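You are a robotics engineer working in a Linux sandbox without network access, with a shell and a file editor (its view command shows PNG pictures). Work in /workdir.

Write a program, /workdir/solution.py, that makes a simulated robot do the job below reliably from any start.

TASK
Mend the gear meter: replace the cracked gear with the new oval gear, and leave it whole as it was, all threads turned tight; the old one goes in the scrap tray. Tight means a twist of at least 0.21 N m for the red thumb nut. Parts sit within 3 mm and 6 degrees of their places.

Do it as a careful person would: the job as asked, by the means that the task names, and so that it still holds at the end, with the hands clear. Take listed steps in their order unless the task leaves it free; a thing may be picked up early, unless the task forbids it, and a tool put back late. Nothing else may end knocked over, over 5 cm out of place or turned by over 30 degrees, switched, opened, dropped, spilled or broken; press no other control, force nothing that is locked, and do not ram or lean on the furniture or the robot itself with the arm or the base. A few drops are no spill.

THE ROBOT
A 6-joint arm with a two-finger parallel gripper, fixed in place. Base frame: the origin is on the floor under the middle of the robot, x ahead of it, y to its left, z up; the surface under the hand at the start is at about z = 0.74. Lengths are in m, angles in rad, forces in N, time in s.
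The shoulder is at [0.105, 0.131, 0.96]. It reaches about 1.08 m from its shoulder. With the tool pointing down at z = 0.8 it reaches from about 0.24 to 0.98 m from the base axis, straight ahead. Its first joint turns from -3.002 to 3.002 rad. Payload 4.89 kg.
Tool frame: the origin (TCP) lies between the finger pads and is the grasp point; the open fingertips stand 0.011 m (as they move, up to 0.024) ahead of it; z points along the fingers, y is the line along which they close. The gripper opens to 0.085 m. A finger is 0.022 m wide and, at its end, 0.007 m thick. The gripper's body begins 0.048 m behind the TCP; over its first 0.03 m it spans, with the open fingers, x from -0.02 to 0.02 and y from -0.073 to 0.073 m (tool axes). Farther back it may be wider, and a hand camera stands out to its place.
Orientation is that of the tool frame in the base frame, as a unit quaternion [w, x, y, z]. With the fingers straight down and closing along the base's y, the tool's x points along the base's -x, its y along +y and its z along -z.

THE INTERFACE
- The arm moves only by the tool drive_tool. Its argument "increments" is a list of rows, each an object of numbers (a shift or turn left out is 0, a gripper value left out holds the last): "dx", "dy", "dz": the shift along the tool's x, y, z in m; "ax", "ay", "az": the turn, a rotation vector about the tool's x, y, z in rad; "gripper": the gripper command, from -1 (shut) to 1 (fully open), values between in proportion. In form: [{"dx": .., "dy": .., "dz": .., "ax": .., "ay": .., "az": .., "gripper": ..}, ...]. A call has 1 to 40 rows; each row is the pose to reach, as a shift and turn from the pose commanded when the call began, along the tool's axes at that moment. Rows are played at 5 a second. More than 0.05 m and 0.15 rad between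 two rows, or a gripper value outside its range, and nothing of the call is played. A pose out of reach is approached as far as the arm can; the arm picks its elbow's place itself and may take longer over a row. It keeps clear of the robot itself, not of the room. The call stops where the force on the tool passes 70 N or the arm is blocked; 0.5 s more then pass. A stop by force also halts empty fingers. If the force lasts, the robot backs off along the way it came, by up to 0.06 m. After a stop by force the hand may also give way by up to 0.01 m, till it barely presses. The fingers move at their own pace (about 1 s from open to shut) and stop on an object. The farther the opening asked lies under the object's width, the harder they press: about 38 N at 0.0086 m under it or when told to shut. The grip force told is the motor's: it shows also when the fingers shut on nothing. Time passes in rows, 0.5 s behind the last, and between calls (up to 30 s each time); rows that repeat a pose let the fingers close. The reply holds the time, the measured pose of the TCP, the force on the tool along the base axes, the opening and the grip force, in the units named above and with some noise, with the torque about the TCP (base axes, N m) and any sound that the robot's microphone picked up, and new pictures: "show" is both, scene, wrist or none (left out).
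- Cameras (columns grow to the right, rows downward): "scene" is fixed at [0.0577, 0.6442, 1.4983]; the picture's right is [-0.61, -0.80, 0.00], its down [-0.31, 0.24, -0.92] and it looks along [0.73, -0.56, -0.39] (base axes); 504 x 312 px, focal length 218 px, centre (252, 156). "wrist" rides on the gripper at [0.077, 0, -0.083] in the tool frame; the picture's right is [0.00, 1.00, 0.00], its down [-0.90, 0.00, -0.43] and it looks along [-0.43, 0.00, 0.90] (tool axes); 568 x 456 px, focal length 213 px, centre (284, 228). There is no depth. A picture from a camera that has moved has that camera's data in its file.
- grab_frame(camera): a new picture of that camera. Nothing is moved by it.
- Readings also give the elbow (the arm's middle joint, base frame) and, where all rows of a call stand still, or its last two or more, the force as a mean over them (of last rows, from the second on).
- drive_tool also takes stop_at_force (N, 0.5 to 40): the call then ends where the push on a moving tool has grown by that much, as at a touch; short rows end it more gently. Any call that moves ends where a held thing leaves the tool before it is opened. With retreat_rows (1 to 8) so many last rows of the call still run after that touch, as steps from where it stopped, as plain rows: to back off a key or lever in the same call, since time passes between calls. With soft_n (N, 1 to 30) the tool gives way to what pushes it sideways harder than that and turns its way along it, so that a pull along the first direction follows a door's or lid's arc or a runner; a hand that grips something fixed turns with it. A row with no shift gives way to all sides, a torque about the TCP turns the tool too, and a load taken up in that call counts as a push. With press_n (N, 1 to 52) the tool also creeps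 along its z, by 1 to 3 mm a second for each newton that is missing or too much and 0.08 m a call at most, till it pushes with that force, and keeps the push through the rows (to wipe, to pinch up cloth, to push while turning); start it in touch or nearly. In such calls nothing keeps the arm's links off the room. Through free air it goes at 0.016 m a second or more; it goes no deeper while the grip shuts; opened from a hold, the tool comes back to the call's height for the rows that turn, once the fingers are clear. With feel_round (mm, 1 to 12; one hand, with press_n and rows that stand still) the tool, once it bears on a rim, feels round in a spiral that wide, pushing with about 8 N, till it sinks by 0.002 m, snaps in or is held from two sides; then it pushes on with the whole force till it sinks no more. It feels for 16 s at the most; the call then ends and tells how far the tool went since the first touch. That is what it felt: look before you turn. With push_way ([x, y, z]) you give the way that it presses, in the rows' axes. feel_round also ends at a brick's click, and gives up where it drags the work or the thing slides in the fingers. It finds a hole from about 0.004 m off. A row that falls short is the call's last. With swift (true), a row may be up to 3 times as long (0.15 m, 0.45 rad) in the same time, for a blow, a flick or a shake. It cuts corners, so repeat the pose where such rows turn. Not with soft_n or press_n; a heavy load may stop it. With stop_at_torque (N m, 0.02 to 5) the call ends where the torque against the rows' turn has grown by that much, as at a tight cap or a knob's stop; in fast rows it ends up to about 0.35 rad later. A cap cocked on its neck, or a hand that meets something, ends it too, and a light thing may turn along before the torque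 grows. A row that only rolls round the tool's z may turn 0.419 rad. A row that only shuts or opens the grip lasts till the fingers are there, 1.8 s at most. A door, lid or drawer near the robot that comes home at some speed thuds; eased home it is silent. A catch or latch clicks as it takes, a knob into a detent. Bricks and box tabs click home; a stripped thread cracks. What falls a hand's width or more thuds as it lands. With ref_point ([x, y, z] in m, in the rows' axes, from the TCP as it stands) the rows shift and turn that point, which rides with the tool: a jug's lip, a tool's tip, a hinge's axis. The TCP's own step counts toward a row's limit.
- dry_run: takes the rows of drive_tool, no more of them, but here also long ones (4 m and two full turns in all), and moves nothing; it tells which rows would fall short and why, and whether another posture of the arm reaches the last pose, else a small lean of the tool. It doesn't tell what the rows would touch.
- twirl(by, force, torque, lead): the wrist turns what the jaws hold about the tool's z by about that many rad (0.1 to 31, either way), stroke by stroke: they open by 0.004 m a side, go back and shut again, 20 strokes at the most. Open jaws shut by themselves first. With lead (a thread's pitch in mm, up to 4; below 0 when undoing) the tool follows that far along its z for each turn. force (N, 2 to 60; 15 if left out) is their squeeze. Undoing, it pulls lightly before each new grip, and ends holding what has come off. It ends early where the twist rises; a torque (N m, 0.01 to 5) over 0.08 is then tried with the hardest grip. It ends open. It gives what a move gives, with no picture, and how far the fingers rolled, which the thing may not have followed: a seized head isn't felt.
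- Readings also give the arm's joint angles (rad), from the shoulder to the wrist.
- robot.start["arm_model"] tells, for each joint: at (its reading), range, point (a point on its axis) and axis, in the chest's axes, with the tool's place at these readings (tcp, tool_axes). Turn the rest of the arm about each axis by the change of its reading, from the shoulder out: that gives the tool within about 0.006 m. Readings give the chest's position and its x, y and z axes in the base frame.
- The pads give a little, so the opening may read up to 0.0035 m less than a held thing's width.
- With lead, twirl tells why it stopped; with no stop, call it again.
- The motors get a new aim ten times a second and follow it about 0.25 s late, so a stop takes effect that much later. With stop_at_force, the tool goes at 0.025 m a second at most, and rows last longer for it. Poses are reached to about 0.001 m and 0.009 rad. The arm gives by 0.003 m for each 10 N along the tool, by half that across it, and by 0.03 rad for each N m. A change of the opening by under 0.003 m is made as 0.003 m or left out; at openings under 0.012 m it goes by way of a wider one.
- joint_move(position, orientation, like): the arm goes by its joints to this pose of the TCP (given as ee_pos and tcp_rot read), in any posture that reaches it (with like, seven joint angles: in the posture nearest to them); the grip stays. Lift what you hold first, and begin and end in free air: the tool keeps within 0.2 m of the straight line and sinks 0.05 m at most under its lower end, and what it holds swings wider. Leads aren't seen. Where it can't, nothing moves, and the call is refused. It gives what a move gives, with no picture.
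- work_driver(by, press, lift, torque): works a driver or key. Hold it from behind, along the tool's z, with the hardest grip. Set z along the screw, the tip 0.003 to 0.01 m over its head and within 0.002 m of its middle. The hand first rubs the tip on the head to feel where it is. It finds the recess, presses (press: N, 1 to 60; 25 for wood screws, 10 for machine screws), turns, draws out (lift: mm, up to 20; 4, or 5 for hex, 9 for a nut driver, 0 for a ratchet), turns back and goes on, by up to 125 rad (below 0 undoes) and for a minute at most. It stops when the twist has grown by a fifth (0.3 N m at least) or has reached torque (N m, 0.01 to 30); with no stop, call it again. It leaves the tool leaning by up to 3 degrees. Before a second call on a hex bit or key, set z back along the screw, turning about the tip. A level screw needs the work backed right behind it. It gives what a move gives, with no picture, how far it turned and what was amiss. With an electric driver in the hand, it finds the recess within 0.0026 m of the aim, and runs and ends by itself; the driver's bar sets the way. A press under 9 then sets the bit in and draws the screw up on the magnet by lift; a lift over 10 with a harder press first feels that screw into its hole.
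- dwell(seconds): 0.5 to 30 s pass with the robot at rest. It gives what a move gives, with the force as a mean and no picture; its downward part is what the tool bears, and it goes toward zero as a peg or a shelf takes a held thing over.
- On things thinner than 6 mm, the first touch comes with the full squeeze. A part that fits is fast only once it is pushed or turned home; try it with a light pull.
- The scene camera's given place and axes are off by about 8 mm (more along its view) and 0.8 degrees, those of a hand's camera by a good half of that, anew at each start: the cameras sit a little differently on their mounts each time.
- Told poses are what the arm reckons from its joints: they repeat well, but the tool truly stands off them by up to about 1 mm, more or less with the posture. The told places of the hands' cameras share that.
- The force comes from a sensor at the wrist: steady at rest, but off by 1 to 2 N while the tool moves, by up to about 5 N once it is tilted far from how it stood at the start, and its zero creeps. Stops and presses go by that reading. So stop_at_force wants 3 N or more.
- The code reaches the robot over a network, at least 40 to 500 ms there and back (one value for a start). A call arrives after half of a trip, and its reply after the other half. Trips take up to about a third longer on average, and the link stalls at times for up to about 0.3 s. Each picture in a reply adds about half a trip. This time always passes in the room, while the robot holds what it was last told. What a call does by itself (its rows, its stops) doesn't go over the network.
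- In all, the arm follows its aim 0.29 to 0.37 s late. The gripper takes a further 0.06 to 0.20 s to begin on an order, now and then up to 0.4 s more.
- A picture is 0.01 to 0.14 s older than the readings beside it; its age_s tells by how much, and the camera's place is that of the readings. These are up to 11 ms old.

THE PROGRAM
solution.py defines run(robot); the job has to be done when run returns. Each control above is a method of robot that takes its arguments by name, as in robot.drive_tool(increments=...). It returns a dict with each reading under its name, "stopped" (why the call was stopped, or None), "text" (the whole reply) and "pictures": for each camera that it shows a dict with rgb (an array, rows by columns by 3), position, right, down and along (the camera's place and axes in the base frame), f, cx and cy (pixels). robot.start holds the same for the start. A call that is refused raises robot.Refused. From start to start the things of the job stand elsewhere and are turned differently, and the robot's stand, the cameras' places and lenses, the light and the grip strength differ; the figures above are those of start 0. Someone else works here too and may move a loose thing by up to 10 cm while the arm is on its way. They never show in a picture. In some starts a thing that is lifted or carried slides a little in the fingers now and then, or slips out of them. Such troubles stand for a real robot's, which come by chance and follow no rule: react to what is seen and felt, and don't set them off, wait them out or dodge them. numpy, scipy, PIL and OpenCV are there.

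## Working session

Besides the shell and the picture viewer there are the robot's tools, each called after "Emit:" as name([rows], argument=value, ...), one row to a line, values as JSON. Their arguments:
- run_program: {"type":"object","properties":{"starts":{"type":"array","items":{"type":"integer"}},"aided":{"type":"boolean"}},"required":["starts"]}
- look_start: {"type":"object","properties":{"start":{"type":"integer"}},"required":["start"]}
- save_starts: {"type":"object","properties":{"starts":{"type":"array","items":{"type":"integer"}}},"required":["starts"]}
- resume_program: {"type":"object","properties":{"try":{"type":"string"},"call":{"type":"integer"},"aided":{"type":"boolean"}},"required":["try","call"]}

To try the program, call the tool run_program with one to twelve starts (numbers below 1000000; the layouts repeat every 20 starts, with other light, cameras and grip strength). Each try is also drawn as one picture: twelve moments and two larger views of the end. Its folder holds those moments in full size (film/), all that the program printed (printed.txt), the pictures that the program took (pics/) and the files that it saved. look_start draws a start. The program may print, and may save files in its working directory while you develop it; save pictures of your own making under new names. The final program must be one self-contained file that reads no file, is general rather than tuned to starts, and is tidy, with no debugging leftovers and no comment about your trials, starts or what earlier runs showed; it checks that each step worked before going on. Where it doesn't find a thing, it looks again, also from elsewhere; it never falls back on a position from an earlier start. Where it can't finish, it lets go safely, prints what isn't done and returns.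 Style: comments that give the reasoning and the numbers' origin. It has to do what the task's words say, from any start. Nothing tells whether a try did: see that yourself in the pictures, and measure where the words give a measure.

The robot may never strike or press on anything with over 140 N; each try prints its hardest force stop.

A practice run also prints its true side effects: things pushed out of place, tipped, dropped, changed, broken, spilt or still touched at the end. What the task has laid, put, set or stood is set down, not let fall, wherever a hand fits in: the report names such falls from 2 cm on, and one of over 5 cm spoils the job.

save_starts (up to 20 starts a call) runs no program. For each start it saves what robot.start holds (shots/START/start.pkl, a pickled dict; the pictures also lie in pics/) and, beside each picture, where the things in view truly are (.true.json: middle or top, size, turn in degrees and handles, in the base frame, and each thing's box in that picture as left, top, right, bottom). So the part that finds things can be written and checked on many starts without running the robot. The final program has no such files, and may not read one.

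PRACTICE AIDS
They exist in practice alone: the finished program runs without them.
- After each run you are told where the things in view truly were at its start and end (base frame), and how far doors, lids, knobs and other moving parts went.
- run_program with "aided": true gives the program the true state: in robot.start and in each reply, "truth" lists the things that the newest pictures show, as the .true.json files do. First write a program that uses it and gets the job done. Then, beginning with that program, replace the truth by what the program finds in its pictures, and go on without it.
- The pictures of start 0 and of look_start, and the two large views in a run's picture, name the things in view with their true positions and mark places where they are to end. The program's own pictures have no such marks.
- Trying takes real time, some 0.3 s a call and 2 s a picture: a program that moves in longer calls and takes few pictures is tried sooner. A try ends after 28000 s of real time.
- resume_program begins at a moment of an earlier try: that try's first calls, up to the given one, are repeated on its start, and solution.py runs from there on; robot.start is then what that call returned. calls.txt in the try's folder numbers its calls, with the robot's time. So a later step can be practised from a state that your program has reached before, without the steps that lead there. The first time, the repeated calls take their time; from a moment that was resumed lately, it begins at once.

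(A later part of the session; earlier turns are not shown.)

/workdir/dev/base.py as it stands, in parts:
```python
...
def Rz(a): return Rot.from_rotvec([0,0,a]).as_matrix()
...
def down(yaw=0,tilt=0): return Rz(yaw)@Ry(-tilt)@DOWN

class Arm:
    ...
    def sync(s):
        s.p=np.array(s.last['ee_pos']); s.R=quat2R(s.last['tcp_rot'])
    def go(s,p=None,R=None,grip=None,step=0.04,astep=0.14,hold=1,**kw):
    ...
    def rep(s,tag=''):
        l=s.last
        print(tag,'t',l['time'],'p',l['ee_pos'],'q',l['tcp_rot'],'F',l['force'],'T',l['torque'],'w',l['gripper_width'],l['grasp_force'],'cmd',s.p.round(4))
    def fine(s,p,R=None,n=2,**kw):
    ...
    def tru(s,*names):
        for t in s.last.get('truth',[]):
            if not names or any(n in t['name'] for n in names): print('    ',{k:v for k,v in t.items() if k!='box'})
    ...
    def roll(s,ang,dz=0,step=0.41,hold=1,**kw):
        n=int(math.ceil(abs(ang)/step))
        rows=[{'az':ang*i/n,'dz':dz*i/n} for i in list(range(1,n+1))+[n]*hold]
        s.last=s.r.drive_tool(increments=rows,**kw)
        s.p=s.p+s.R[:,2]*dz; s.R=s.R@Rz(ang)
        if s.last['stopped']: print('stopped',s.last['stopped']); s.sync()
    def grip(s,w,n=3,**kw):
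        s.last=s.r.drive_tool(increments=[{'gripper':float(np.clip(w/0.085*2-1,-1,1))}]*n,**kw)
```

```bash
cd /workdir; cut -c1-130 runs/006_start0/printed.txt | grep -v '0.095, ' | head -60
```

```text
   fine t 5.3 p [0.6701, 0.1845, 0.8546] q [0.002, 0.885, 0.466, 0.0] F [-0.5, 0.1, -0.1] T [-0.01, -0.06, 0.02] w 0.0343 0.2 cmd 
   fine t 6.4 p [0.6699, 0.1847, 0.8547] q [-0.002, 0.885, 0.466, -0.002] F [0.2, 0.3, 0.1] T [-0.04, 0.03, 0.02] w 0.0343 0.0 cmd
down t 8.8 p [0.6696, 0.1849, 0.8404] q [0.0, 0.885, 0.466, 0.004] F [-0.1, -0.1, 0.1] T [0.03, -0.01, 0.02] w 0.0343 0.1 cmd [0.6
3 strokes t 18.1 p [0.6703, 0.1851, 0.8407] q [-0.001, 0.885, 0.466, 0.0] F [-0.1, 0.6, -0.4] T [-0.08, 0.0, 0.0] w 0.0343 0.0 cmd
0 [0.811, 0.826] 114.0 0 [0.67, 0.185, 0.819]
3 strokes t 29.3 p [0.6702, 0.1851, 0.841] q [0.001, 0.885, 0.466, 0.002] F [-0.3, 0.2, -0.4] T [-0.04, -0.05, 0.01] w 0.0343 0.2 
1 [0.812, 0.827] -42.0 0 [0.67, 0.185, 0.819]
3 strokes t 40.1 p [0.6703, 0.185, 0.8426] q [-0.001, 0.884, 0.468, 0.0] F [-0.1, -0.2, -0.1] T [0.04, -0.03, 0.0] w 0.0343 0.1 cm
2 [0.813, 0.828] 163.0 0 [0.67, 0.185, 0.82]
3 strokes t 50.7 p [0.6701, 0.1853, 0.8434] q [-0.001, 0.884, 0.467, 0.0] F [-0.3, 0.4, -0.2] T [-0.05, -0.05, 0.01] w 0.034 0.1 c
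3 [0.813, 0.828] 5.0 0 [0.67, 0.185, 0.821]
3 strokes t 60.2 p [0.6701, 0.1853, 0.8437] q [-0.001, 0.885, 0.466, 0.0] F [-0.4, 0.1, -0.2] T [0.0, -0.03, 0.0] w 0.034 0.1 cmd 
4 [0.814, 0.829] -150.0 0 [0.67, 0.185, 0.821]
3 strokes t 70.8 p [0.6704, 0.185, 0.8447] q [-0.001, 0.885, 0.466, 0.0] F [-0.3, -0.1, 0.0] T [0.01, -0.05, 0.01] w 0.0343 0.0 cm
5 [0.815, 0.83] 55.0 0 [0.67, 0.185, 0.822]
3 strokes t 81.5 p [0.6703, 0.1854, 0.8457] q [0.0, 0.884, 0.468, 0.001] F [-0.2, 0.2, -0.4] T [-0.02, -0.02, 0.02] w 0.0343 0.0 c
6 [0.815, 0.83] -100.0 0 [0.67, 0.185, 0.823]
3 strokes t 90.8 p [0.6702, 0.1853, 0.8456] q [0.001, 0.884, 0.468, 0.002] F [-0.5, 0.0, -0.3] T [0.02, -0.06, 0.01] w 0.0343 0.0 
7 [0.816, 0.831] 105.0 0 [0.67, 0.185, 0.824]
3 strokes t 101.7 p [0.6703, 0.1852, 0.8466] q [-0.001, 0.885, 0.466, 0.0] F [-0.5, 0.1, 0.0] T [-0.02, -0.07, 0.01] w 0.0337 0.1 
8 [0.817, 0.832] -49.0 0 [0.67, 0.185, 0.824]
3 strokes t 112.5 p [0.6702, 0.1849, 0.8477] q [0.0, 0.884, 0.468, 0.001] F [-0.3, 0.1, -0.1] T [0.0, -0.03, 0.01] w 0.034 0.1 cmd
9 [0.818, 0.833] 157.0 0 [0.67, 0.185, 0.825]
3 strokes t 123.4 p [0.6701, 0.1855, 0.8484] q [-0.001, 0.885, 0.466, 0.0] F [-0.5, -0.2, -0.3] T [0.04, -0.06, 0.01] w 0.034 0.2 
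10 [0.818, 0.833] 2.0 0 [0.67, 0.185, 0.825]
3 strokes t 133.1 p [0.6704, 0.1856, 0.8487] q [-0.001, 0.884, 0.467, 0.0] F [-0.4, 0.0, -0.4] T [0.01, -0.06, 0.01] w 0.0337 0.0 
11 [0.818, 0.833] -152.0 0 [0.67, 0.186, 0.825]
3 strokes t 142.7 p [0.6706, 0.1856, 0.8487] q [0.001, 0.884, 0.468, 0.0] F [0.4, 0.0, -0.2] T [0.0, 0.05, 0.01] w 0.0337 0.0 cmd 
12 [0.818, 0.833] 54.0 0 [0.67, 0.185, 0.825]
3 strokes t 152.2 p [0.6702, 0.1857, 0.8483] q [0.001, 0.885, 0.466, 0.0] F [-0.6, 0.4, 0.0] T [-0.05, -0.08, 0.01] w 0.0343 0.0 c
13 [0.818, 0.833] -100.0 0 [0.67, 0.186, 0.825]
3 strokes t 161.5 p [0.6703, 0.1855, 0.8481] q [0.002, 0.884, 0.467, 0.0] F [-0.5, 0.3, -0.1] T [-0.04, -0.06, 0.02] w 0.0343 0.0 
14 [0.818, 0.833] 106.0 0 [0.67, 0.186, 0.825]
3 strokes t 171.1 p [0.67, 0.1858, 0.8478] q [-0.001, 0.884, 0.468, 0.002] F [0.3, 0.4, 0.0] T [-0.05, 0.05, 0.01] w 0.0337 0.0 cm
15 [0.818, 0.833] -48.0 0 [0.67, 0.186, 0.825]
3 strokes t 180.4 p [0.6703, 0.1857, 0.8486] q [0.001, 0.884, 0.467, 0.002] F [0.3, 0.2, -0.4] T [-0.03, 0.04, 0.0] w 0.034 0.0 cm
16 [0.818, 0.833] 159.0 0 [0.67, 0.186, 0.825]
3 strokes t 189.8 p [0.6704, 0.1855, 0.8479] q [0.002, 0.884, 0.468, 0.001] F [-0.5, 0.5, 0.6] T [-0.06, -0.08, 0.01] w 0.034 0.1 
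17 [0.818, 0.833] 3.0 0 [0.67, 0.186, 0.825]
3 strokes t 199.6 p [0.6704, 0.1854, 0.8485] q [0.002, 0.884, 0.467, 0.001] F [0.2, 0.1, 0.6] T [-0.01, 0.04, -0.01] w 0.0337 0.1 
18 [0.818, 0.833] -151.0 0 [0.67, 0.186, 0.825]
3 strokes t 209.1 p [0.6701, 0.1855, 0.8484] q [0.001, 0.885, 0.466, 0.002] F [-0.3, 0.7, -0.2] T [-0.09, -0.03, 0.0] w 0.0343 0.0
19 [0.818, 0.833] 54.0 0 [0.67, 0.186, 0.825]
3 strokes t 218.5 p [0.6702, 0.1855, 0.8486] q [0.001, 0.884, 0.468, 0.002] F [0.0, 0.1, -0.8] T [0.01, -0.01, 0.01] w 0.0343 0.1 
20 [0.818, 0.833] -100.0 0 [0.67, 0.186, 0.825]
3 strokes t 228.1 p [0.6703, 0.1853, 0.8486] q [0.001, 0.884, 0.468, 0.002] F [0.0, 0.6, -0.1] T [-0.06, 0.0, 0.0] w 0.0343 0.0 cm
21 [0.818, 0.833] 103.0 0 [0.67, 0.186, 0.825]
3 strokes t 237.6 p [0.6702, 0.1853, 0.8485] q [0.001, 0.884, 0.467, 0.001] F [0.3, 0.3, -0.7] T [-0.03, 0.06, 0.02] w 0.034 0.0 c
22 [0.818, 0.833] -54.0 0 [0.67, 0.186, 0.825]
3 strokes t 246.9 p [0.6701, 0.1855, 0.8481] q [0.0, 0.884, 0.468, 0.001] F [0.1, 0.2, -0.5] T [-0.03, 0.03, 0.02] w 0.034 0.0 cmd
23 [0.818, 0.833] 150.0 0 [0.67, 0.185, 0.825]
3 strokes t 256.4 p [0.6704, 0.1855, 0.8486] q [0.0, 0.884, 0.467, 0.001] F [-0.2, 0.4, 0.0] T [-0.05, -0.01, 0.01] w 0.0337 0.0 c
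24 [0.818, 0.833] -3.0 0 [0.67, 0.185, 0.825]
3 strokes t 266.2 p [0.6701, 0.1855, 0.8487] q [0.001, 0.884, 0.468, 0.0] F [0.5, 0.4, -0.2] T [-0.05, 0.08, 0.01] w 0.0343 0.0 cm
25 [0.818, 0.833] -156.0 0 [0.67, 0.186, 0.825]
3 strokes t 275.8 p [0.6696, 0.1859, 0.8485] q [0.001, 0.884, 0.467, 0.0] F [0.1, 0.3, -0.3] T [-0.02, 0.03, 0.0] w 0.0343 0.0 cmd
26 [0.818, 0.833] 50.0 0 [0.67, 0.185, 0.825]
3 strokes t 285.2 p [0.6701, 0.1854, 0.8484] q [0.001, 0.884, 0.467, 0.002] F [0.0, 0.5, -0.8] T [-0.04, 0.02, 0.02] w 0.0343 0.1 
27 [0.818, 0.833] -105.0 0 [0.67, 0.186, 0.825]
3 strokes t 294.7 p [0.6705, 0.1853, 0.8478] q [0.001, 0.885, 0.466, 0.002] F [0.2, 1.1, -0.4] T [-0.15, 0.05, 0.0] w 0.0337 0.1 c
```

```bash
cd /workdir; cat >> dev/base.py <<'EOF'

G=lambda w: float(np.clip(w/0.085*2-1,-1,1))
def tip(w): return 0.011+math.sqrt(0.057**2-(w/2-0.005)**2)-math.sqrt(0.057**2-0.0375**2)-0.0004
class Job:
    def __init__(s,robot,M,yaw):
        s.r=robot; s.A=Arm(robot); s.M=np.array(M); s.yaw=yaw; s.log=[]
    def P(s,u,v,z): return np.r_[s.M[:2],0]+Rz(s.yaw)@np.array([v,u,z])
    def D(s,a,t=0): return down(s.yaw+a,t)
    def snap(s,tag):
        A=s.A
        A.last=s.r.drive_tool(increments=[{}],show='wrist')
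        s.log.append((tag,{k:v for k,v in A.last.items() if k!='text'}))
        pickle.dump(s.log,open('log.pkl','wb'))
        A.rep('snap '+tag)
    def to(s,p,R=None,**kw):
        A=s.A
        if R is not None:
            # never take the short way round through the wrist's stop
            while True:
                cur=math.atan2(-A.R[1,0],-A.R[0,0])-s.yaw; cur=(cur+math.pi)%(2*math.pi)-math.pi
                new=math.atan2(-R[1,0],-R[0,0])-s.yaw; new=(new+math.pi)%(2*math.pi)-math.pi
                if abs(new-cur)<2.5: break
                A.roll(-(new-cur)*0.7)
        A.go(p,R,**kw)
    def strokes(s,n,h,sign,lead,open_=0.034,shut=0.02,**kw):
        rows=[];z=0
        for k in range(n):
            dz=sign*lead*2*h/(2*math.pi)
            rows+=[{'dz':z,'gripper':G(shut)}]+[{'az':sign*2*h*j/3,'dz':z+dz*j/3} for j in (1,2,3,3)]
            z+=dz
            rows+=[{'az':sign*2*h,'dz':z,'gripper':G(open_)}]+[{'az':sign*2*h*j/3,'dz':z} for j in (2,1,0,0)]
        A=s.A
        A.last=s.r.drive_tool(increments=rows,**kw)
        A.p=A.p+A.R[:,2]*z
        if A.last['stopped']: print('stopped',A.last['stopped']); A.sync()
    def touch(s,dz,f=4,step=0.001):
        s.A.go(s.A.p-[0,0,dz],step=step,stop_at_force=f); s.A.rep('touch')
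EOF
cat dev/base.py > solution.py; cat >> solution.py <<'EOF'
def run(robot):
    tr=robot.start['truth']
    c=[t for t in tr if t['name']=='counter head'][0]
    J=Job(robot,c['centre'],math.radians(c['yaw']+90)); A=J.A; P=J.P; D=J.D; Q=math.pi/2
    for u in (0.15,-0.1):
        J.to(P(u,-0.05,1.02),D(0)); J.snap('over')
    for a,t,z,back in ((0,0,0.93,0.06),(0,0.5,0.87,0.0),(Q,0,0.93,0.06),(Q,0,0.86,0.04),(0,0,0.86,0.04),(-Q,0,0.86,0.04),(-Q,0,0.93,0.06)):
        J.to(P(0,0,z)-D(a)[:,0]*back,D(a,t)); J.snap('cal')
    h=0.6
    for u,slot in ((0.045,(0.04,-0.21)),(-0.045,(-0.04,-0.21))):
        J.to(P(u,0,0.86),D(-Q-h),grip=0.034)
        A.fine(P(u,0,0.853),D(-Q-h),n=1)
        A.go(A.p-[0,0,0.0125]); A.rep('down')
        if u>0:
            A.grip(0.02)
            for k in range(6):
                A.roll(-0.03,hold=3); A.rep('undo')
            A.grip(0.034); A.roll(0.18)
        for i in range(11):
            J.strokes(3,h,-1,0.00125)
        A.rep('undone')
        A.roll(-h); A.grip(0.0); A.rep('grip')
        A.go(A.p+[0,0,0.003],hold=3); A.rep('pull')
        A.go(A.p+[0,0,0.015]); J.snap('nut held'); A.tru('nut')
        J.to(P(*slot,0.86)); J.to(P(*slot,0.774)); J.touch(0.008); A.grip(0.045); J.snap('nut down'); A.tru('nut')
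        J.to(P(*slot,0.80)); J.snap('nut on table'); J.to(P(*slot,0.87))
    for name,w,foot,zt,slot in (('counter',0.044,0.804,0.810,(0.13,-0.125)),('cover',0.052,0.790,0.793,(0,-0.125)),('sealing',0.056,0.782,0.7835,(-0.13,-0.125))):
        J.to(P(0,0,0.87),D(-Q),grip=w+0.014); J.to(P(-0.04,0,0.86)); J.snap(name+' on meter');J.to(P(0,0,0.86)); J.snap(name+' on meter')
        zg=zt+tip(w)
        A.fine(P(0,0,zg),D(-Q),n=1); A.grip(0); J.snap(name+' gripped'); A.tru()
        A.go(A.p+[0,0,0.004],hold=3); A.rep('pull')
        A.go(P(0,0,zg+0.832-foot),step=0.006,stop_at_force=12); J.snap(name+' held'); A.tru(name)
        J.to(P(*slot,A.p[2])); J.to(P(*slot,zg+0.744-foot)); J.touch(0.008); A.grip(w+0.014); J.snap(name+' down'); A.tru(name)
        J.to(P(*slot,0.80)); J.snap(name+' on table'); J.to(P(*slot,0.87))
    for a,t,z,back in ((-Q,0,0.86,0.04),(0,0,0.86,0.07),(0,0.6,0.86,0.0),(-Q,0,0.85,0.07)):
        J.to(P(0,0,z)-D(a)[:,0]*back,D(a,t)); J.snap('open'); A.tru()
EOF
```

```text
(no output)
```

Emit:
run_program(starts=[0,17], aided=true)

```text
start 0: the program ran to its end; ended at 404 s after 151 calls; force stops 0; side effects: none; picture: runs/007_start0/film.png
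truly, at the start (base frame, m): oval gear middle [0.666, 0.47, 0.755], turned -74.0 degrees; sealing plate middle [0.67, 0.14, 0.786], turned -90.0 degrees; bearing cover middle [0.67, 0.14, 0.797], turned -90.0 degrees; counter head middle [0.67, 0.14, 0.814], turned -90.0 degrees; red thumb nut middle [0.67, 0.185, 0.818], turned -90.0 degrees; red thumb nut middle [0.67, 0.095, 0.818], turned -90.0 degrees; scrap tray top [0.72, -0.075, 0.744], turned -90.0 degrees; scrap tray middle [0.72, -0.075, 0.751], turned -90.0 degrees; red lead middle [0.601, -0.292, 0.743]; red plug middle [0.708, -0.26, 0.746], turned -90.0 degrees; spanner middle [0.41, 0.295, 0.744], turned -87.0 degrees; gear meter leaflet middle [0.916, 0.115, 0.873], turned -87.0 degrees; red plug middle [0.708, -0.324, 0.746], turned -90.0 degrees
truly, at the end (base frame, m): oval gear middle [0.666, 0.47, 0.755], turned -74.0 degrees; magnet rotor middle [0.67, 0.125, 0.781], turned 0.0 degrees; sealing plate middle [0.545, 0.01, 0.744], turned -90.0 degrees; bearing cover middle [0.545, 0.141, 0.747], turned -90.0 degrees; counter head middle [0.545, 0.27, 0.75], turned -90.0 degrees; red thumb nut middle [0.46, 0.18, 0.748], turned 18.0 degrees; red thumb nut middle [0.459, 0.101, 0.748], turned 2.0 degrees; cracked gear middle [0.67, 0.156, 0.781], turned -90.0 degrees; scrap tray top [0.72, -0.075, 0.744], turned -90.0 degrees; scrap tray middle [0.72, -0.075, 0.751], turned -90.0 degrees; gear meter leaflet middle [0.916, 0.115, 0.873], turned -87.0 degrees; green spares tray middle [0.72, 0.345, 0.745], turned -90.0 degrees; spanner middle [0.41, 0.295, 0.744], turned -87.0 degrees; red lead middle [0.601, -0.292, 0.743]
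-0.075, 0.751], 'size': [0.12, 0.09, 0.022], 'yaw': -90.0, 'tilt': 0, 'foot_top_z': [0.74, 0.762]}
     {'name': 'spanner', 'centre': [0.41, 0.295, 0.744], 'size': [0.174, 0.03, 0.009], 'yaw': -87.0, 'tilt': 1, 'foot_top_z': [0.738, 0.749], 'handles': [[0.409, 0.294, 0.744]]}
snap open t 404.0 p [0.669, 0.0696, 0.8504] q [0.0, 0.707, 0.707, 0.002] F [-0.3, 0.5, 0.1] T [-0.05, -0.03, -0.01] w 0.07 0.1 cmd [0.67 0.07 0.85]
     {'name': 'oval gear', 'centre': [0.666, 0.47, 0.755], 'size': [0.036, 0.022, 0.031], 'yaw': -74.0, 'tilt': 0, 'foot_top_z': [0.74, 0.771]}
     {'name': 'magnet rotor', 'centre': [0.67, 0.125, 0.781], 'size': [0.036, 0.022, 0.031], 'yaw': 0.0, 'tilt': 0, 'foot_top_z': [0.766, 0.797]}
     {'name': 'sealing plate', 'centre': [0.545, 0.01, 0.744], 'size': [0.114, 0.056, 0.008], 'yaw': -90.0, 'tilt': 0, 'foot_top_z': [0.74, 0.748]}
     {'name': 'bearing cover', 'centre': [0.545, 0.141, 0.747], 'size': [0.11, 0.052, 0.014], 'yaw': -90.0, 'tilt': 0, 'foot_top_z': [0.74, 0.754]}
     {'name': 'counter head', 'centre': [0.545, 0.27, 0.75], 'size': [0.11, 0.044, 0.02], 'yaw': -90.0, 'tilt': 0, 'foot_top_z': [0.74, 0.76]}
     {'name': 'red thumb nut', 'centre': [0.46, 0.18, 0.748], 'size': [0.028, 0.028, 0.015], 'yaw': 18.0, 'tilt': 0, 'foot_top_z': [0.74, 0.755]}
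     {'name': 'red thumb nut', 'centre': [0.459, 0.101, 0.748], 'size': [0.028, 0.028, 0.015], 'yaw': 2.0, 'tilt': 0, 'foot_top_z': [0.74, 0.755]}
     {'name': 'cracked gear', 'centre': [0.67, 0.156, 0.781], 'size': [0.036, 0.022, 0.031], 'yaw': -90.0, 'tilt': 0, 'foot_top_z': [0.766, 0.797]}
     {'name': 'scrap tray', 'top': [0.72, -0.075, 0.744], 'size': [0.112, 0.082], 'yaw': -90.0}
     {'name': 'scrap tray', 'centre': [0.72, -0.075, 0.751], 'size': [0.12, 0.09, 0.022], 'yaw': -90.0, 'tilt': 0, 'foot_top_z': [0.74, 0.762]}
     {'name': 'gear meter leaflet', 'centre': [0.916, 0.115, 0.873], 'size': [0.42, 0.193, 0.265], 'yaw': -87.0, 'tilt': 0, 'foot_top_z': [0.74, 1.005]}
     {'name': 'green spares tray', 'centre': [0.72, 0.345, 0.745], 'size': [0.11, 0.084, 0.011], 'yaw': -90.0, 'tilt': 0, 'foot_top_z': [0.74, 0.751]}
     {'name': 'spanner', 'centre': [0.41, 0.295, 0.744], 'size': [0.174, 0.03, 0.009], 'yaw': -87.0, 'tilt': 1, 'foot_top_z': [0.738, 0.749], 'handles': [[0.409, 0.294, 0.744]]}
     {'name': 'red lead', 'centre': [0.601, -0.292, 0.743], 'corners': [[0.54, -0.268, 0.742], [0.535, -0.314, 0.742], [0.686, -0.324, 0.746], [0.686, -0.26, 0.746]], 'top_z': 0.747}

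start 17: the program ran to its end; ended at 396 s after 151 calls; force stops 0; side effects: none; picture: runs/007_start17/film.png
truly, at the start (base frame, m): oval gear middle [0.188, 0.833, 0.755], turned -34.0 degrees; sealing plate middle [0.375, 0.573, 0.786], turned -45.0 degrees; bearing cover middle [0.375, 0.573, 0.797], turned -45.0 degrees; counter head middle [0.375, 0.573, 0.814], turned -45.0 degrees; red thumb nut middle [0.343, 0.605, 0.818], turned -45.0 degrees; red thumb nut middle [0.407, 0.541, 0.818], turned -45.0 degrees; scrap tray top [0.562, 0.456, 0.744], turned -45.0 degrees; scrap tray middle [0.562, 0.456, 0.751], turned -45.0 degrees; gear meter leaflet middle [0.614, 0.708, 0.873], turned -42.0 degrees; red plug middle [0.684, 0.317, 0.746], turned -45.0 degrees
truly, at the end (base frame, m): oval gear middle [0.188, 0.833, 0.755], turned -34.0 degrees; magnet rotor middle [0.386, 0.562, 0.781], turned 45.0 degrees; sealing plate middle [0.378, 0.392, 0.744], turned -45.0 degrees; bearing cover middle [0.287, 0.485, 0.747], turned -45.0 degrees; counter head middle [0.195, 0.578, 0.75], turned -45.0 degrees; red thumb nut middle [0.199, 0.453, 0.748], turned 54.0 degrees; red thumb nut middle [0.255, 0.396, 0.748], turned 50.0 degrees; cracked gear middle [0.364, 0.584, 0.781], turned -45.0 degrees; scrap tray top [0.562, 0.456, 0.744], turned -45.0 degrees; scrap tray middle [0.562, 0.456, 0.751], turned -45.0 degrees; gear meter leaflet middle [0.614, 0.708, 0.873], turned -42.0 degrees; green spares tray middle [0.265, 0.753, 0.745], turned -45.0 degrees; red plug middle [0.684, 0.317, 0.746], turned -45.0 degrees; red lead middle [0.632, 0.218, 0.743]

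     {'name': 'scrap tray', 'centre': [0.562, 0.456, 0.751], 'size': [0.12, 0.09, 0.022], 'yaw': -45.0, 'tilt': 0, 'foot_top_z': [0.74, 0.762]}
     {'name': 'gear meter leaflet', 'centre': [0.614, 0.708, 0.873], 'size': [0.42, 0.193, 0.265], 'yaw': -42.0, 'tilt': 0, 'foot_top_z': [0.74, 1.005]}
snap open t 396.0 p [0.4244, 0.5242, 0.8499] q [0.002, 0.383, 0.924, 0.0] F [-0.4, -0.6, 0.3] T [0.08, -0.03, -0.01] w 0.07 0.0 cmd [0.4245 0.5235 0.85  ]
     {'name': 'oval gear', 'centre': [0.188, 0.833, 0.755], 'size': [0.036, 0.022, 0.031], 'yaw': -34.0, 'tilt': 0, 'foot_top_z': [0.74, 0.771]}
     {'name': 'magnet rotor', 'centre': [0.386, 0.562, 0.781], 'size': [0.036, 0.022, 0.031], 'yaw': 45.0, 'tilt': 0, 'foot_top_z': [0.766, 0.797]}
     {'name': 'sealing plate', 'centre': [0.378, 0.392, 0.744], 'size': [0.114, 0.056, 0.008], 'yaw': -45.0, 'tilt': 0, 'foot_top_z': [0.74, 0.748]}
     {'name': 'bearing cover', 'centre': [0.287, 0.485, 0.747], 'size': [0.11, 0.052, 0.014], 'yaw': -45.0, 'tilt': 0, 'foot_top_z': [0.74, 0.754]}
     {'name': 'counter head', 'centre': [0.195, 0.578, 0.75], 'size': [0.11, 0.044, 0.02], 'yaw': -45.0, 'tilt': 0, 'foot_top_z': [0.74, 0.76]}
     {'name': 'red thumb nut', 'centre': [0.199, 0.453, 0.748], 'size': [0.028, 0.028, 0.015], 'yaw': 54.0, 'tilt': 0, 'foot_top_z': [0.74, 0.755]}
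     {'name': 'red thumb nut', 'centre': [0.255, 0.396, 0.748], 'size': [0.028, 0.028, 0.015], 'yaw': 50.0, 'tilt': 0, 'foot_top_z': [0.74, 0.755]}
     {'name': 'cracked gear', 'centre': [0.364, 0.584, 0.781], 'size': [0.036, 0.022, 0.031], 'yaw': -45.0, 'tilt': 0, 'foot_top_z': [0.766, 0.797]}
     {'name': 'scrap tray', 'top': [0.562, 0.456, 0.744], 'size': [0.112, 0.082], 'yaw': -45.0}
     {'name': 'scrap tray', 'centre': [0.562, 0.456, 0.751], 'size': [0.12, 0.09, 0.022], 'yaw': -45.0, 'tilt': 0, 'foot_top_z': [0.74, 0.762]}
     {'name': 'gear meter leaflet', 'centre': [0.614, 0.708, 0.873], 'size': [0.42, 0.193, 0.265], 'yaw': -42.0, 'tilt': 0, 'foot_top_z': [0.74, 1.005]}
     {'name': 'green spares tray', 'centre': [0.265, 0.753, 0.745], 'size': [0.11, 0.084, 0.011], 'yaw': -45.0, 'tilt': 0, 'foot_top_z': [0.74, 0.751]}
     {'name': 'red plug', 'centre': [0.684, 0.317, 0.746], 'size': [0.013, 0.013, 0.048], 'yaw': -45.0, 'tilt': 90, 'foot_top_z': [0.74, 0.753]}
     {'name': 'red lead', 'centre': [0.632, 0.218, 0.743], 'corners': [[0.571, 0.192, 0.742], [0.6, 0.156, 0.742], [0.714, 0.256, 0.746], [0.669, 0.301, 0.746]], 'top_z': 0.747}
```

```bash
cd /workdir; ls runs; cut -c1-150 runs/007_start0/printed.txt | grep -v -E 'scrap|spares|leaflet|spanner|snap cal|red lead|red plug' | head -100
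```

```text
002_start0
003_start0
004_start0
005_start0
006_start0
007_start0
007_start17
snap over t 3.7 p [0.6203, 0.2897, 1.0194] q [0.001, -0.001, 1.0, 0.0] F [-0.5, -0.2, 0.2] T [0.02, -0.09, 0.01] w 0.0852 0.2 cmd [0.62 0.29 1.02]
snap over t 7.1 p [0.6197, 0.0396, 1.02] q [0.001, -0.001, 1.0, 0.0] F [0.0, 0.5, -0.3] T [-0.07, 0.01, 0.01] w 0.0852 0.0 cmd [0.62 0.04 1.02]
   fine t 34.3 p [0.6705, 0.1848, 0.8528] q [-0.002, 0.885, 0.466, 0.001] F [0.1, 0.0, 0.2] T [0.0, 0.03, 0.02] w 0.0343 0.1 cmd [0.67  0.185 0.853]
down t 36.6 p [0.6696, 0.1849, 0.8403] q [0.004, 0.885, 0.466, -0.002] F [-0.1, -0.4, 0.1] T [0.07, -0.02, 0.02] w 0.0343 0.0 cmd [0.6695 0.1852 0.840
undo t 40.0 p [0.6699, 0.1847, 0.8404] q [0.004, 0.878, 0.478, -0.002] F [-0.2, 0.3, 0.3] T [-0.03, -0.05, -0.03] w 0.0281 29.4 cmd [0.6695 0.1852 0.8
undo t 41.5 p [0.6699, 0.1846, 0.8404] q [0.004, 0.87, 0.493, -0.002] F [0.0, -0.1, 0.1] T [0.03, 0.0, -0.03] w 0.0281 29.7 cmd [0.6695 0.1852 0.8407]
undo t 43.1 p [0.6699, 0.1846, 0.8404] q [0.004, 0.864, 0.504, -0.002] F [-0.1, -0.1, 0.6] T [0.02, -0.02, -0.03] w 0.0281 29.5 cmd [0.6695 0.1852 0.8
undo t 44.6 p [0.6699, 0.1846, 0.8404] q [0.004, 0.855, 0.519, -0.002] F [0.1, 0.2, -0.2] T [0.0, -0.01, -0.02] w 0.0281 29.7 cmd [0.6695 0.1852 0.840
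undo t 46.2 p [0.6699, 0.1846, 0.8404] q [0.004, 0.848, 0.531, -0.001] F [-0.2, 0.3, -0.4] T [-0.01, -0.03, -0.02] w 0.0281 29.4 cmd [0.6695 0.1852 0.
undo t 47.8 p [0.6699, 0.1846, 0.8404] q [0.004, 0.84, 0.543, -0.001] F [-0.4, 0.4, 0.2] T [-0.04, -0.05, -0.02] w 0.0281 29.6 cmd [0.6695 0.1852 0.84
undone t 154.5 p [0.6702, 0.1846, 0.848] q [0.001, 0.884, 0.467, -0.002] F [-0.2, 0.0, 0.0] T [0.0, -0.02, 0.01] w 0.0343 0.1 cmd [0.6695 0.1852 0.848
grip t 157.6 p [0.6698, 0.1849, 0.8483] q [0.002, 0.707, 0.707, -0.001] F [-0.3, 0.1, 0.1] T [0.01, -0.09, 0.01] w 0.0272 37.9 cmd [0.6695 0.1852 0.84
pull t 159.2 p [0.6698, 0.1851, 0.8514] q [0.002, 0.707, 0.707, -0.001] F [-0.5, -0.1, -0.6] T [0.03, -0.06, -0.02] w 0.0272 37.8 cmd [0.6695 0.1852 0
snap nut held t 161.3 p [0.6697, 0.1849, 0.8661] q [0.002, 0.707, 0.707, -0.001] F [-0.2, 0.2, -0.4] T [-0.03, -0.02, -0.01] w 0.0272 37.4 cmd [0.6695
     {'name': 'red thumb nut', 'centre': [0.669, 0.185, 0.843], 'size': [0.028, 0.028, 0.015], 'yaw': 18.0, 'tilt': 0, 'foot_top_z': [0.836, 0.851]}
     {'name': 'red thumb nut', 'centre': [0.67, 0.095, 0.818], 'size': [0.028, 0.028, 0.015], 'yaw': -90.0, 'tilt': 0, 'foot_top_z': [0.81, 0.825]}
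stopped stopped in row 7: the force on the tool changed by as much as was asked; the commanded pose now lies on the row's line, as far along as the to
touch t 167.2 p [0.4602, 0.1796, 0.7703] q [0.002, 0.707, 0.707, -0.001] F [0.0, 0.0, 0.8] T [0.02, 0.03, 0.02] w 0.0272 37.7 cmd [0.4602 0.1796 0.770
snap nut down t 169.9 p [0.4602, 0.1796, 0.7703] q [0.002, 0.707, 0.707, -0.002] F [-0.2, -0.1, 0.2] T [0.03, -0.02, 0.02] w 0.0452 0.0 cmd [0.4602 0.
     {'name': 'red thumb nut', 'centre': [0.46, 0.18, 0.748], 'size': [0.028, 0.028, 0.015], 'yaw': 18.0, 'tilt': 0, 'foot_top_z': [0.74, 0.755]}
snap nut on table t 172.1 p [0.4596, 0.1802, 0.8001] q [0.002, 0.707, 0.707, -0.002] F [0.2, 0.1, -0.4] T [-0.01, 0.03, -0.01] w 0.0452 0.1 cmd [0.46 
   fine t 176.9 p [0.6702, 0.0953, 0.8529] q [-0.001, 0.885, 0.466, 0.0] F [-0.2, 0.8, 0.1] T [-0.09, -0.04, 0.0] w 0.0343 0.1 cmd [0.67  0.095 0.853]
down t 179.2 p [0.6698, 0.0945, 0.8401] q [-0.002, 0.885, 0.466, -0.001] F [0.2, 0.5, 0.4] T [-0.07, 0.03, 0.01] w 0.0343 0.0 cmd [0.6698 0.0947 0.840
undone t 282.3 p [0.6699, 0.0949, 0.8482] q [0.002, 0.885, 0.466, -0.001] F [-0.2, 0.1, 0.3] T [0.0, -0.01, 0.02] w 0.034 0.1 cmd [0.6698 0.0947 0.848
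grip t 285.4 p [0.6699, 0.095, 0.8483] q [0.002, 0.705, 0.709, 0.0] F [0.4, 1.0, 0.6] T [-0.14, 0.09, 0.01] w 0.0281 37.7 cmd [0.6698 0.0947 0.8485]
pull t 287.0 p [0.67, 0.0949, 0.8512] q [0.002, 0.705, 0.709, 0.0] F [0.1, 0.6, -0.9] T [-0.06, 0.02, 0.01] w 0.0281 37.9 cmd [0.6698 0.0947 0.8515]
snap nut held t 289.1 p [0.6701, 0.095, 0.8656] q [0.002, 0.705, 0.709, 0.0] F [-0.1, 0.8, -1.1] T [-0.11, 0.0, 0.0] w 0.0281 38.1 cmd [0.6698 0.0947 
     {'name': 'red thumb nut', 'centre': [0.46, 0.18, 0.748], 'size': [0.028, 0.028, 0.015], 'yaw': 18.0, 'tilt': 0, 'foot_top_z': [0.74, 0.755]}
     {'name': 'red thumb nut', 'centre': [0.67, 0.095, 0.843], 'size': [0.028, 0.028, 0.015], 'yaw': 2.0, 'tilt': 0, 'foot_top_z': [0.835, 0.85]}
stopped stopped in row 8: the force on the tool changed by as much as was asked; the commanded pose now lies on the row's line, as far along as the to
touch t 295.1 p [0.4597, 0.1007, 0.7704] q [0.002, 0.705, 0.709, 0.0] F [0.0, 0.8, 0.8] T [-0.09, 0.02, 0.03] w 0.0281 37.8 cmd [0.4597 0.1007 0.7704]
snap nut down t 297.8 p [0.4597, 0.1007, 0.7704] q [0.002, 0.705, 0.709, 0.0] F [0.4, 0.6, 0.2] T [-0.06, 0.08, 0.01] w 0.0449 0.1 cmd [0.4597 0.1007 
     {'name': 'red thumb nut', 'centre': [0.46, 0.18, 0.748], 'size': [0.028, 0.028, 0.015], 'yaw': 18.0, 'tilt': 0, 'foot_top_z': [0.74, 0.755]}
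     {'name': 'red thumb nut', 'centre': [0.459, 0.101, 0.748], 'size': [0.028, 0.028, 0.015], 'yaw': 2.0, 'tilt': 0, 'foot_top_z': [0.74, 0.755]}
snap nut on table t 300.0 p [0.46, 0.0996, 0.8001] q [0.002, 0.705, 0.709, 0.0] F [0.3, 0.3, -0.5] T [-0.03, 0.05, 0.01] w 0.0449 0.0 cmd [0.46 0.1  0
snap counter on meter t 306.0 p [0.6701, 0.0988, 0.859] q [-0.002, 0.708, 0.706, -0.002] F [0.1, 0.5, -0.2] T [-0.05, 0.04, 0.02] w 0.0576 0.1 cmd [0.
snap counter on meter t 308.4 p [0.6705, 0.1387, 0.8593] q [-0.002, 0.708, 0.706, -0.002] F [-0.3, 0.0, -0.6] T [0.02, -0.05, 0.01] w 0.0576 0.1 cmd [
   fine t 309.6 p [0.6708, 0.1387, 0.8309] q [-0.002, 0.708, 0.706, -0.002] F [-0.2, 0.4, -0.2] T [-0.04, -0.01, 0.02] w 0.0576 0.0 cmd [0.67   0.14  
snap counter gripped t 313.7 p [0.6699, 0.1397, 0.8327] q [0.001, 0.708, 0.706, 0.002] F [0.1, 0.4, 0.2] T [-0.02, 0.01, 0.01] w 0.044 37.2 cmd [0.669
     {'name': 'oval gear', 'centre': [0.666, 0.47, 0.755], 'size': [0.036, 0.022, 0.031], 'yaw': -74.0, 'tilt': 0, 'foot_top_z': [0.74, 0.771]}
     {'name': 'sealing plate', 'centre': [0.67, 0.14, 0.786], 'size': [0.114, 0.056, 0.008], 'yaw': -90.0, 'tilt': 0, 'foot_top_z': [0.782, 0.79]}
     {'name': 'bearing cover', 'centre': [0.67, 0.14, 0.797], 'size': [0.11, 0.052, 0.014], 'yaw': -90.0, 'tilt': 0, 'foot_top_z': [0.79, 0.805]}
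     {'name': 'counter head', 'centre': [0.67, 0.14, 0.815], 'size': [0.11, 0.044, 0.02], 'yaw': -90.0, 'tilt': 0, 'foot_top_z': [0.804, 0.825]}
     {'name': 'red thumb nut', 'centre': [0.46, 0.18, 0.748], 'size': [0.028, 0.028, 0.015], 'yaw': 18.0, 'tilt': 0, 'foot_top_z': [0.74, 0.755]}
     {'name': 'red thumb nut', 'centre': [0.459, 0.101, 0.748], 'size': [0.028, 0.028, 0.015], 'yaw': 2.0, 'tilt': 0, 'foot_top_z': [0.74, 0.755]}
pull t 315.4 p [0.6698, 0.1396, 0.8365] q [0.001, 0.708, 0.706, 0.002] F [-0.3, 0.8, -1.1] T [-0.09, -0.02, 0.0] w 0.044 37.1 cmd [0.6692 0.1413 0.837
snap counter held t 318.2 p [0.6706, 0.1389, 0.8587] q [0.001, 0.708, 0.706, 0.002] F [0.1, 0.7, -1.2] T [-0.07, 0.03, 0.0] w 0.044 37.2 cmd [0.67   0
     {'name': 'counter head', 'centre': [0.67, 0.14, 0.841], 'size': [0.11, 0.044, 0.02], 'yaw': -90.0, 'tilt': 0, 'foot_top_z': [0.831, 0.851]}
stopped stopped in row 8: the force on the tool changed by as much as was asked; the commanded pose now lies on the row's line, as far along as the to
touch t 324.1 p [0.5454, 0.2693, 0.7681] q [0.001, 0.708, 0.706, 0.002] F [0.1, 0.4, 0.0] T [-0.02, 0.06, 0.02] w 0.044 37.5 cmd [0.5454 0.2693 0.7681
snap counter down t 326.6 p [0.5454, 0.2693, 0.7682] q [0.001, 0.708, 0.706, 0.002] F [-0.2, 0.3, -0.2] T [-0.02, -0.01, 0.02] w 0.058 0.1 cmd [0.5454
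     {'name': 'counter head', 'centre': [0.545, 0.27, 0.75], 'size': [0.11, 0.044, 0.02], 'yaw': -90.0, 'tilt': 0, 'foot_top_z': [0.74, 0.76]}
snap counter on table t 328.9 p [0.546, 0.2697, 0.7998] q [0.001, 0.708, 0.706, 0.002] F [-0.1, 0.5, -0.4] T [-0.06, 0.0, 0.0] w 0.058 0.0 cmd [0.545 
snap cover on meter t 334.6 p [0.6708, 0.1007, 0.86] q [0.001, 0.708, 0.706, -0.002] F [0.1, 0.4, -0.1] T [-0.01, 0.02, 0.01] w 0.066 0.0 cmd [0.67 0.
snap cover on meter t 337.1 p [0.6708, 0.1402, 0.8593] q [0.001, 0.708, 0.706, -0.002] F [-0.3, 0.1, -0.1] T [0.01, -0.04, 0.03] w 0.066 0.1 cmd [0.67
   fine t 338.5 p [0.6709, 0.1405, 0.8134] q [0.001, 0.708, 0.706, -0.002] F [0.1, 0.3, -0.3] T [-0.02, 0.04, 0.02] w 0.066 0.0 cmd [0.67   0.14   0.8
snap cover gripped t 342.6 p [0.67, 0.1397, 0.8138] q [0.001, 0.705, 0.709, 0.003] F [0.3, 0.3, 0.4] T [0.02, 0.01, 0.01] w 0.052 37.6 cmd [0.6691 0.1
     {'name': 'oval gear', 'centre': [0.666, 0.47, 0.755], 'size': [0.036, 0.022, 0.031], 'yaw': -74.0, 'tilt': 0, 'foot_top_z': [0.74, 0.771]}
     {'name': 'sealing plate', 'centre': [0.67, 0.14, 0.786], 'size': [0.114, 0.056, 0.008], 'yaw': -90.0, 'tilt': 0, 'foot_top_z': [0.782, 0.791]}
     {'name': 'bearing cover', 'centre': [0.67, 0.14, 0.798], 'size': [0.11, 0.052, 0.014], 'yaw': -90.0, 'tilt': 0, 'foot_top_z': [0.79, 0.805]}
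     {'name': 'counter head', 'centre': [0.545, 0.27, 0.75], 'size': [0.11, 0.044, 0.02], 'yaw': -90.0, 'tilt': 0, 'foot_top_z': [0.74, 0.76]}
     {'name': 'red thumb nut', 'centre': [0.46, 0.18, 0.748], 'size': [0.028, 0.028, 0.015], 'yaw': 18.0, 'tilt': 0, 'foot_top_z': [0.74, 0.755]}
     {'name': 'red thumb nut', 'centre': [0.459, 0.101, 0.748], 'size': [0.028, 0.028, 0.015], 'yaw': 2.0, 'tilt': 0, 'foot_top_z': [0.74, 0.755]}
pull t 344.3 p [0.6697, 0.1398, 0.8173] q [0.0, 0.705, 0.709, 0.002] F [-0.5, 0.6, -2.6] T [-0.06, -0.07, 0.0] w 0.052 36.7 cmd [0.6691 0.1395 0.8179]
snap cover held t 347.7 p [0.6708, 0.1398, 0.8552] q [0.0, 0.705, 0.709, 0.002] F [0.1, 0.5, -2.8] T [-0.05, 0.01, 0.01] w 0.052 37.7 cmd [0.67   0.14
     {'name': 'bearing cover', 'centre': [0.671, 0.141, 0.839], 'size': [0.11, 0.052, 0.014], 'yaw': -90.0, 'tilt': 0, 'foot_top_z': [0.832, 0.846]}
stopped stopped in row 8: the force on the tool changed by as much as was asked; the commanded pose now lies on the row's line, as far along as the to
touch t 353.4 p [0.5456, 0.1404, 0.7637] q [-0.003, 0.705, 0.709, 0.0] F [0.1, 0.4, -1.8] T [-0.05, 0.03, 0.01] w 0.052 37.4 cmd [0.5456 0.1404 0.7637
snap cover down t 356.1 p [0.5457, 0.1404, 0.7638] q [-0.003, 0.705, 0.709, 0.0] F [0.3, 0.0, 0.1] T [0.01, 0.05, 0.01] w 0.0665 0.0 cmd [0.5456 0.140
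     {'name': 'bearing cover', 'centre': [0.545, 0.141, 0.747], 'size': [0.11, 0.052, 0.014], 'yaw': -90.0, 'tilt': 0, 'foot_top_z': [0.74, 0.754]}
snap cover on table t 358.3 p [0.5448, 0.1401, 0.7995] q [-0.003, 0.705, 0.709, 0.0] F [-0.3, 0.3, -0.9] T [-0.03, -0.03, 0.0] w 0.0665 0.2 cmd [0.545
snap sealing on meter t 363.9 p [0.6693, 0.0997, 0.8601] q [0.001, 0.708, 0.706, 0.0] F [-0.4, 1.3, -0.3] T [-0.17, -0.03, 0.01] w 0.0704 0.1 cmd [0.6
snap sealing on meter t 366.3 p [0.6694, 0.1397, 0.8603] q [0.001, 0.708, 0.706, 0.0] F [0.1, 0.0, -0.3] T [0.02, 0.02, 0.01] w 0.0704 0.0 cmd [0.67 0
   fine t 367.7 p [0.6698, 0.1397, 0.8034] q [0.001, 0.708, 0.706, 0.0] F [0.2, -0.2, -0.4] T [0.06, 0.04, 0.02] w 0.0704 0.0 cmd [0.67   0.14   0.803
snap sealing gripped t 371.8 p [0.6698, 0.1398, 0.8037] q [0.0, 0.706, 0.708, -0.001] F [-0.2, 0.2, 0.2] T [0.0, -0.02, 0.02] w 0.0559 36.8 cmd [0.670
     {'name': 'oval gear', 'centre': [0.666, 0.47, 0.755], 'size': [0.036, 0.022, 0.031], 'yaw': -74.0, 'tilt': 0, 'foot_top_z': [0.74, 0.771]}
     {'name': 'magnet rotor', 'centre': [0.67, 0.125, 0.781], 'size': [0.036, 0.022, 0.031], 'yaw': 0.0, 'tilt': 0, 'foot_top_z': [0.766, 0.797]}
     {'name': 'sealing plate', 'centre': [0.669, 0.14, 0.787], 'size': [0.114, 0.056, 0.008], 'yaw': -90.0, 'tilt': 0, 'foot_top_z': [0.782, 0.791]}
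     {'name': 'bearing cover', 'centre': [0.545, 0.141, 0.747], 'size': [0.11, 0.052, 0.014], 'yaw': -90.0, 'tilt': 0, 'foot_top_z': [0.74, 0.754]}
     {'name': 'counter head', 'centre': [0.545, 0.27, 0.75], 'size': [0.11, 0.044, 0.02], 'yaw': -90.0, 'tilt': 0, 'foot_top_z': [0.74, 0.76]}
     {'name': 'red thumb nut', 'centre': [0.459, 0.101, 0.748], 'size': [0.028, 0.028, 0.015], 'yaw': 2.0, 'tilt': 0, 'foot_top_z': [0.74, 0.755]}
     {'name': 'cracked gear', 'centre': [0.67, 0.156, 0.781], 'size': [0.036, 0.022, 0.031], 'yaw': -90.0, 'tilt': 0, 'foot_top_z': [0.766, 0.797]}
pull t 373.5 p [0.6696, 0.1399, 0.807] q [0.0, 0.706, 0.708, -0.001] F [-0.3, 0.9, -0.6] T [-0.11, -0.04, 0.01] w 0.0559 37.1 cmd [0.6702 0.1403 0.807
snap sealing held t 377.2 p [0.6694, 0.1398, 0.8528] q [0.0, 0.706, 0.708, -0.001] F [-0.3, 0.0, -1.6] T [0.01, -0.03, 0.0] w 0.0559 37.0 cmd [0.67   
     {'name': 'sealing plate', 'centre': [0.669, 0.14, 0.836], 'size': [0.114, 0.056, 0.008], 'yaw': -90.0, 'tilt': 0, 'foot_top_z': [0.832, 0.84]}
stopped stopped in row 7: the force on the tool changed by as much as was asked; the commanded pose now lies on the row's line, as far along as the to
touch t 383.0 p [0.5449, 0.0097, 0.7612] q [0.0, 0.706, 0.708, -0.001] F [-0.5, 0.5, 0.6] T [0.0, -0.03, 0.01] w 0.0559 37.1 cmd [0.5449 0.0097 0.7612
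snap sealing down t 385.7 p [0.5449, 0.0097, 0.7612] q [0.0, 0.706, 0.708, -0.001] F [-0.3, 0.5, 0.0] T [-0.06, -0.04, 0.0] w 0.07 0.0 cmd [0.5449 0.0
     {'name': 'sealing plate', 'centre': [0.545, 0.01, 0.744], 'size': [0.114, 0.056, 0.008], 'yaw': -90.0, 'tilt': 0, 'foot_top_z': [0.74, 0.748]}
snap sealing on table t 387.9 p [0.5445, 0.0099, 0.7997] q [0.0, 0.706, 0.708, -0.001] F [-0.3, 0.0, -0.5] T [0.03, -0.05, 0.0] w 0.07 0.0 cmd [0.545 
snap open t 392.1 p [0.669, 0.1002, 0.8603] q [0.0, 0.706, 0.708, -0.001] F [-0.4, 0.2, -0.3] T [-0.02, -0.05, 0.01] w 0.07 0.0 cmd [0.67 0.1  0.86]
     {'name': 'oval gear', 'centre': [0.666, 0.47, 0.755], 'size': [0.036, 0.022, 0.031], 'yaw': -74.0, 'tilt': 0, 'foot_top_z': [0.74, 0.771]}
     {'name': 'magnet rotor', 'centre': [0.67, 0.125, 0.781], 'size': [0.036, 0.022, 0.031], 'yaw': 0.0, 'tilt': 0, 'foot_top_z': [0.766, 0.797]}
     {'name': 'sealing plate', 'centre': [0.545, 0.01, 0.744], 'size': [0.114, 0.056, 0.008], 'yaw': -90.0, 'tilt': 0, 'foot_top_z': [0.74, 0.748]}
     {'name': 'bearing cover', 'centre': [0.545, 0.141, 0.747], 'size': [0.11, 0.052, 0.014], 'yaw': -90.0, 'tilt': 0, 'foot_top_z': [0.74, 0.754]}
     {'name': 'counter head', 'centre': [0.545, 0.27, 0.75], 'size': [0.11, 0.044, 0.02], 'yaw': -90.0, 'tilt': 0, 'foot_top_z': [0.74, 0.76]}
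     {'name': 'red thumb nut', 'centre': [0.46, 0.18, 0.748], 'size': [0.028, 0.028, 0.015], 'yaw': 18.0, 'tilt': 0, 'foot_top_z': [0.74, 0.755]}
     {'name': 'red thumb nut', 'centre': [0.459, 0.101, 0.748], 'size': [0.028, 0.028, 0.015], 'yaw': 2.0, 'tilt': 0, 'foot_top_z': [0.74, 0.755]}
     {'name': 'cracked gear', 'centre': [0.67, 0.156, 0.781], 'size': [0.036, 0.022, 0.031], 'yaw': -90.0, 'tilt': 0, 'foot_top_z': [0.766, 0.797]}
snap open t 396.5 p [0.7398, 0.1393, 0.8605] q [0.0, 0.003, 1.0, 0.002] F [-0.4, -0.2, -0.3] T [0.05, -0.06, 0.0] w 0.07 0.0 cmd [0.74 0.14 0.86]
```

```bash
cd /workdir; cat > dev/showlog.py <<'EOF'
import sys,pickle,numpy as np
from PIL import Image, ImageDraw
def show(items,out,cols=4,scale=1,crop=None):
    ims=[]
    for tag,rgb in items:
        im=Image.fromarray(np.asarray(rgb).astype(np.uint8))
        if crop: im=im.crop(crop)
        im=im.resize((int(im.width*scale),int(im.height*scale)),Image.LANCZOS)
        ImageDraw.Draw(im).text((3,3),tag,fill=(255,0,255)); ims.append(im)
    w=max(i.width for i in ims);h=max(i.height for i in ims); cols=min(cols,len(ims))
    W=Image.new('RGB',(w*cols,h*((len(ims)+cols-1)//cols)))
    for i,im in enumerate(ims): W.paste(im,(w*(i%cols),h*(i//cols)))
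    W.save(out)
EOF
python3 -c "
import sys; sys.path.insert(0,'dev')
from showlog import *
L=pickle.load(open('runs/007_start0/log.pkl','rb'))
it=[(f'{i} {t}',r['pictures']['wrist']['rgb']) for i,(t,r) in enumerate(L)]
print(len(it))
show(it[9:12]+it[15:33],'/tmp/a.png',6,1.1,(144,30,424,350))
show(it[33:37],'/tmp/b.png',2,3.2,(144,30,424,260))
"
```

```text
37
```

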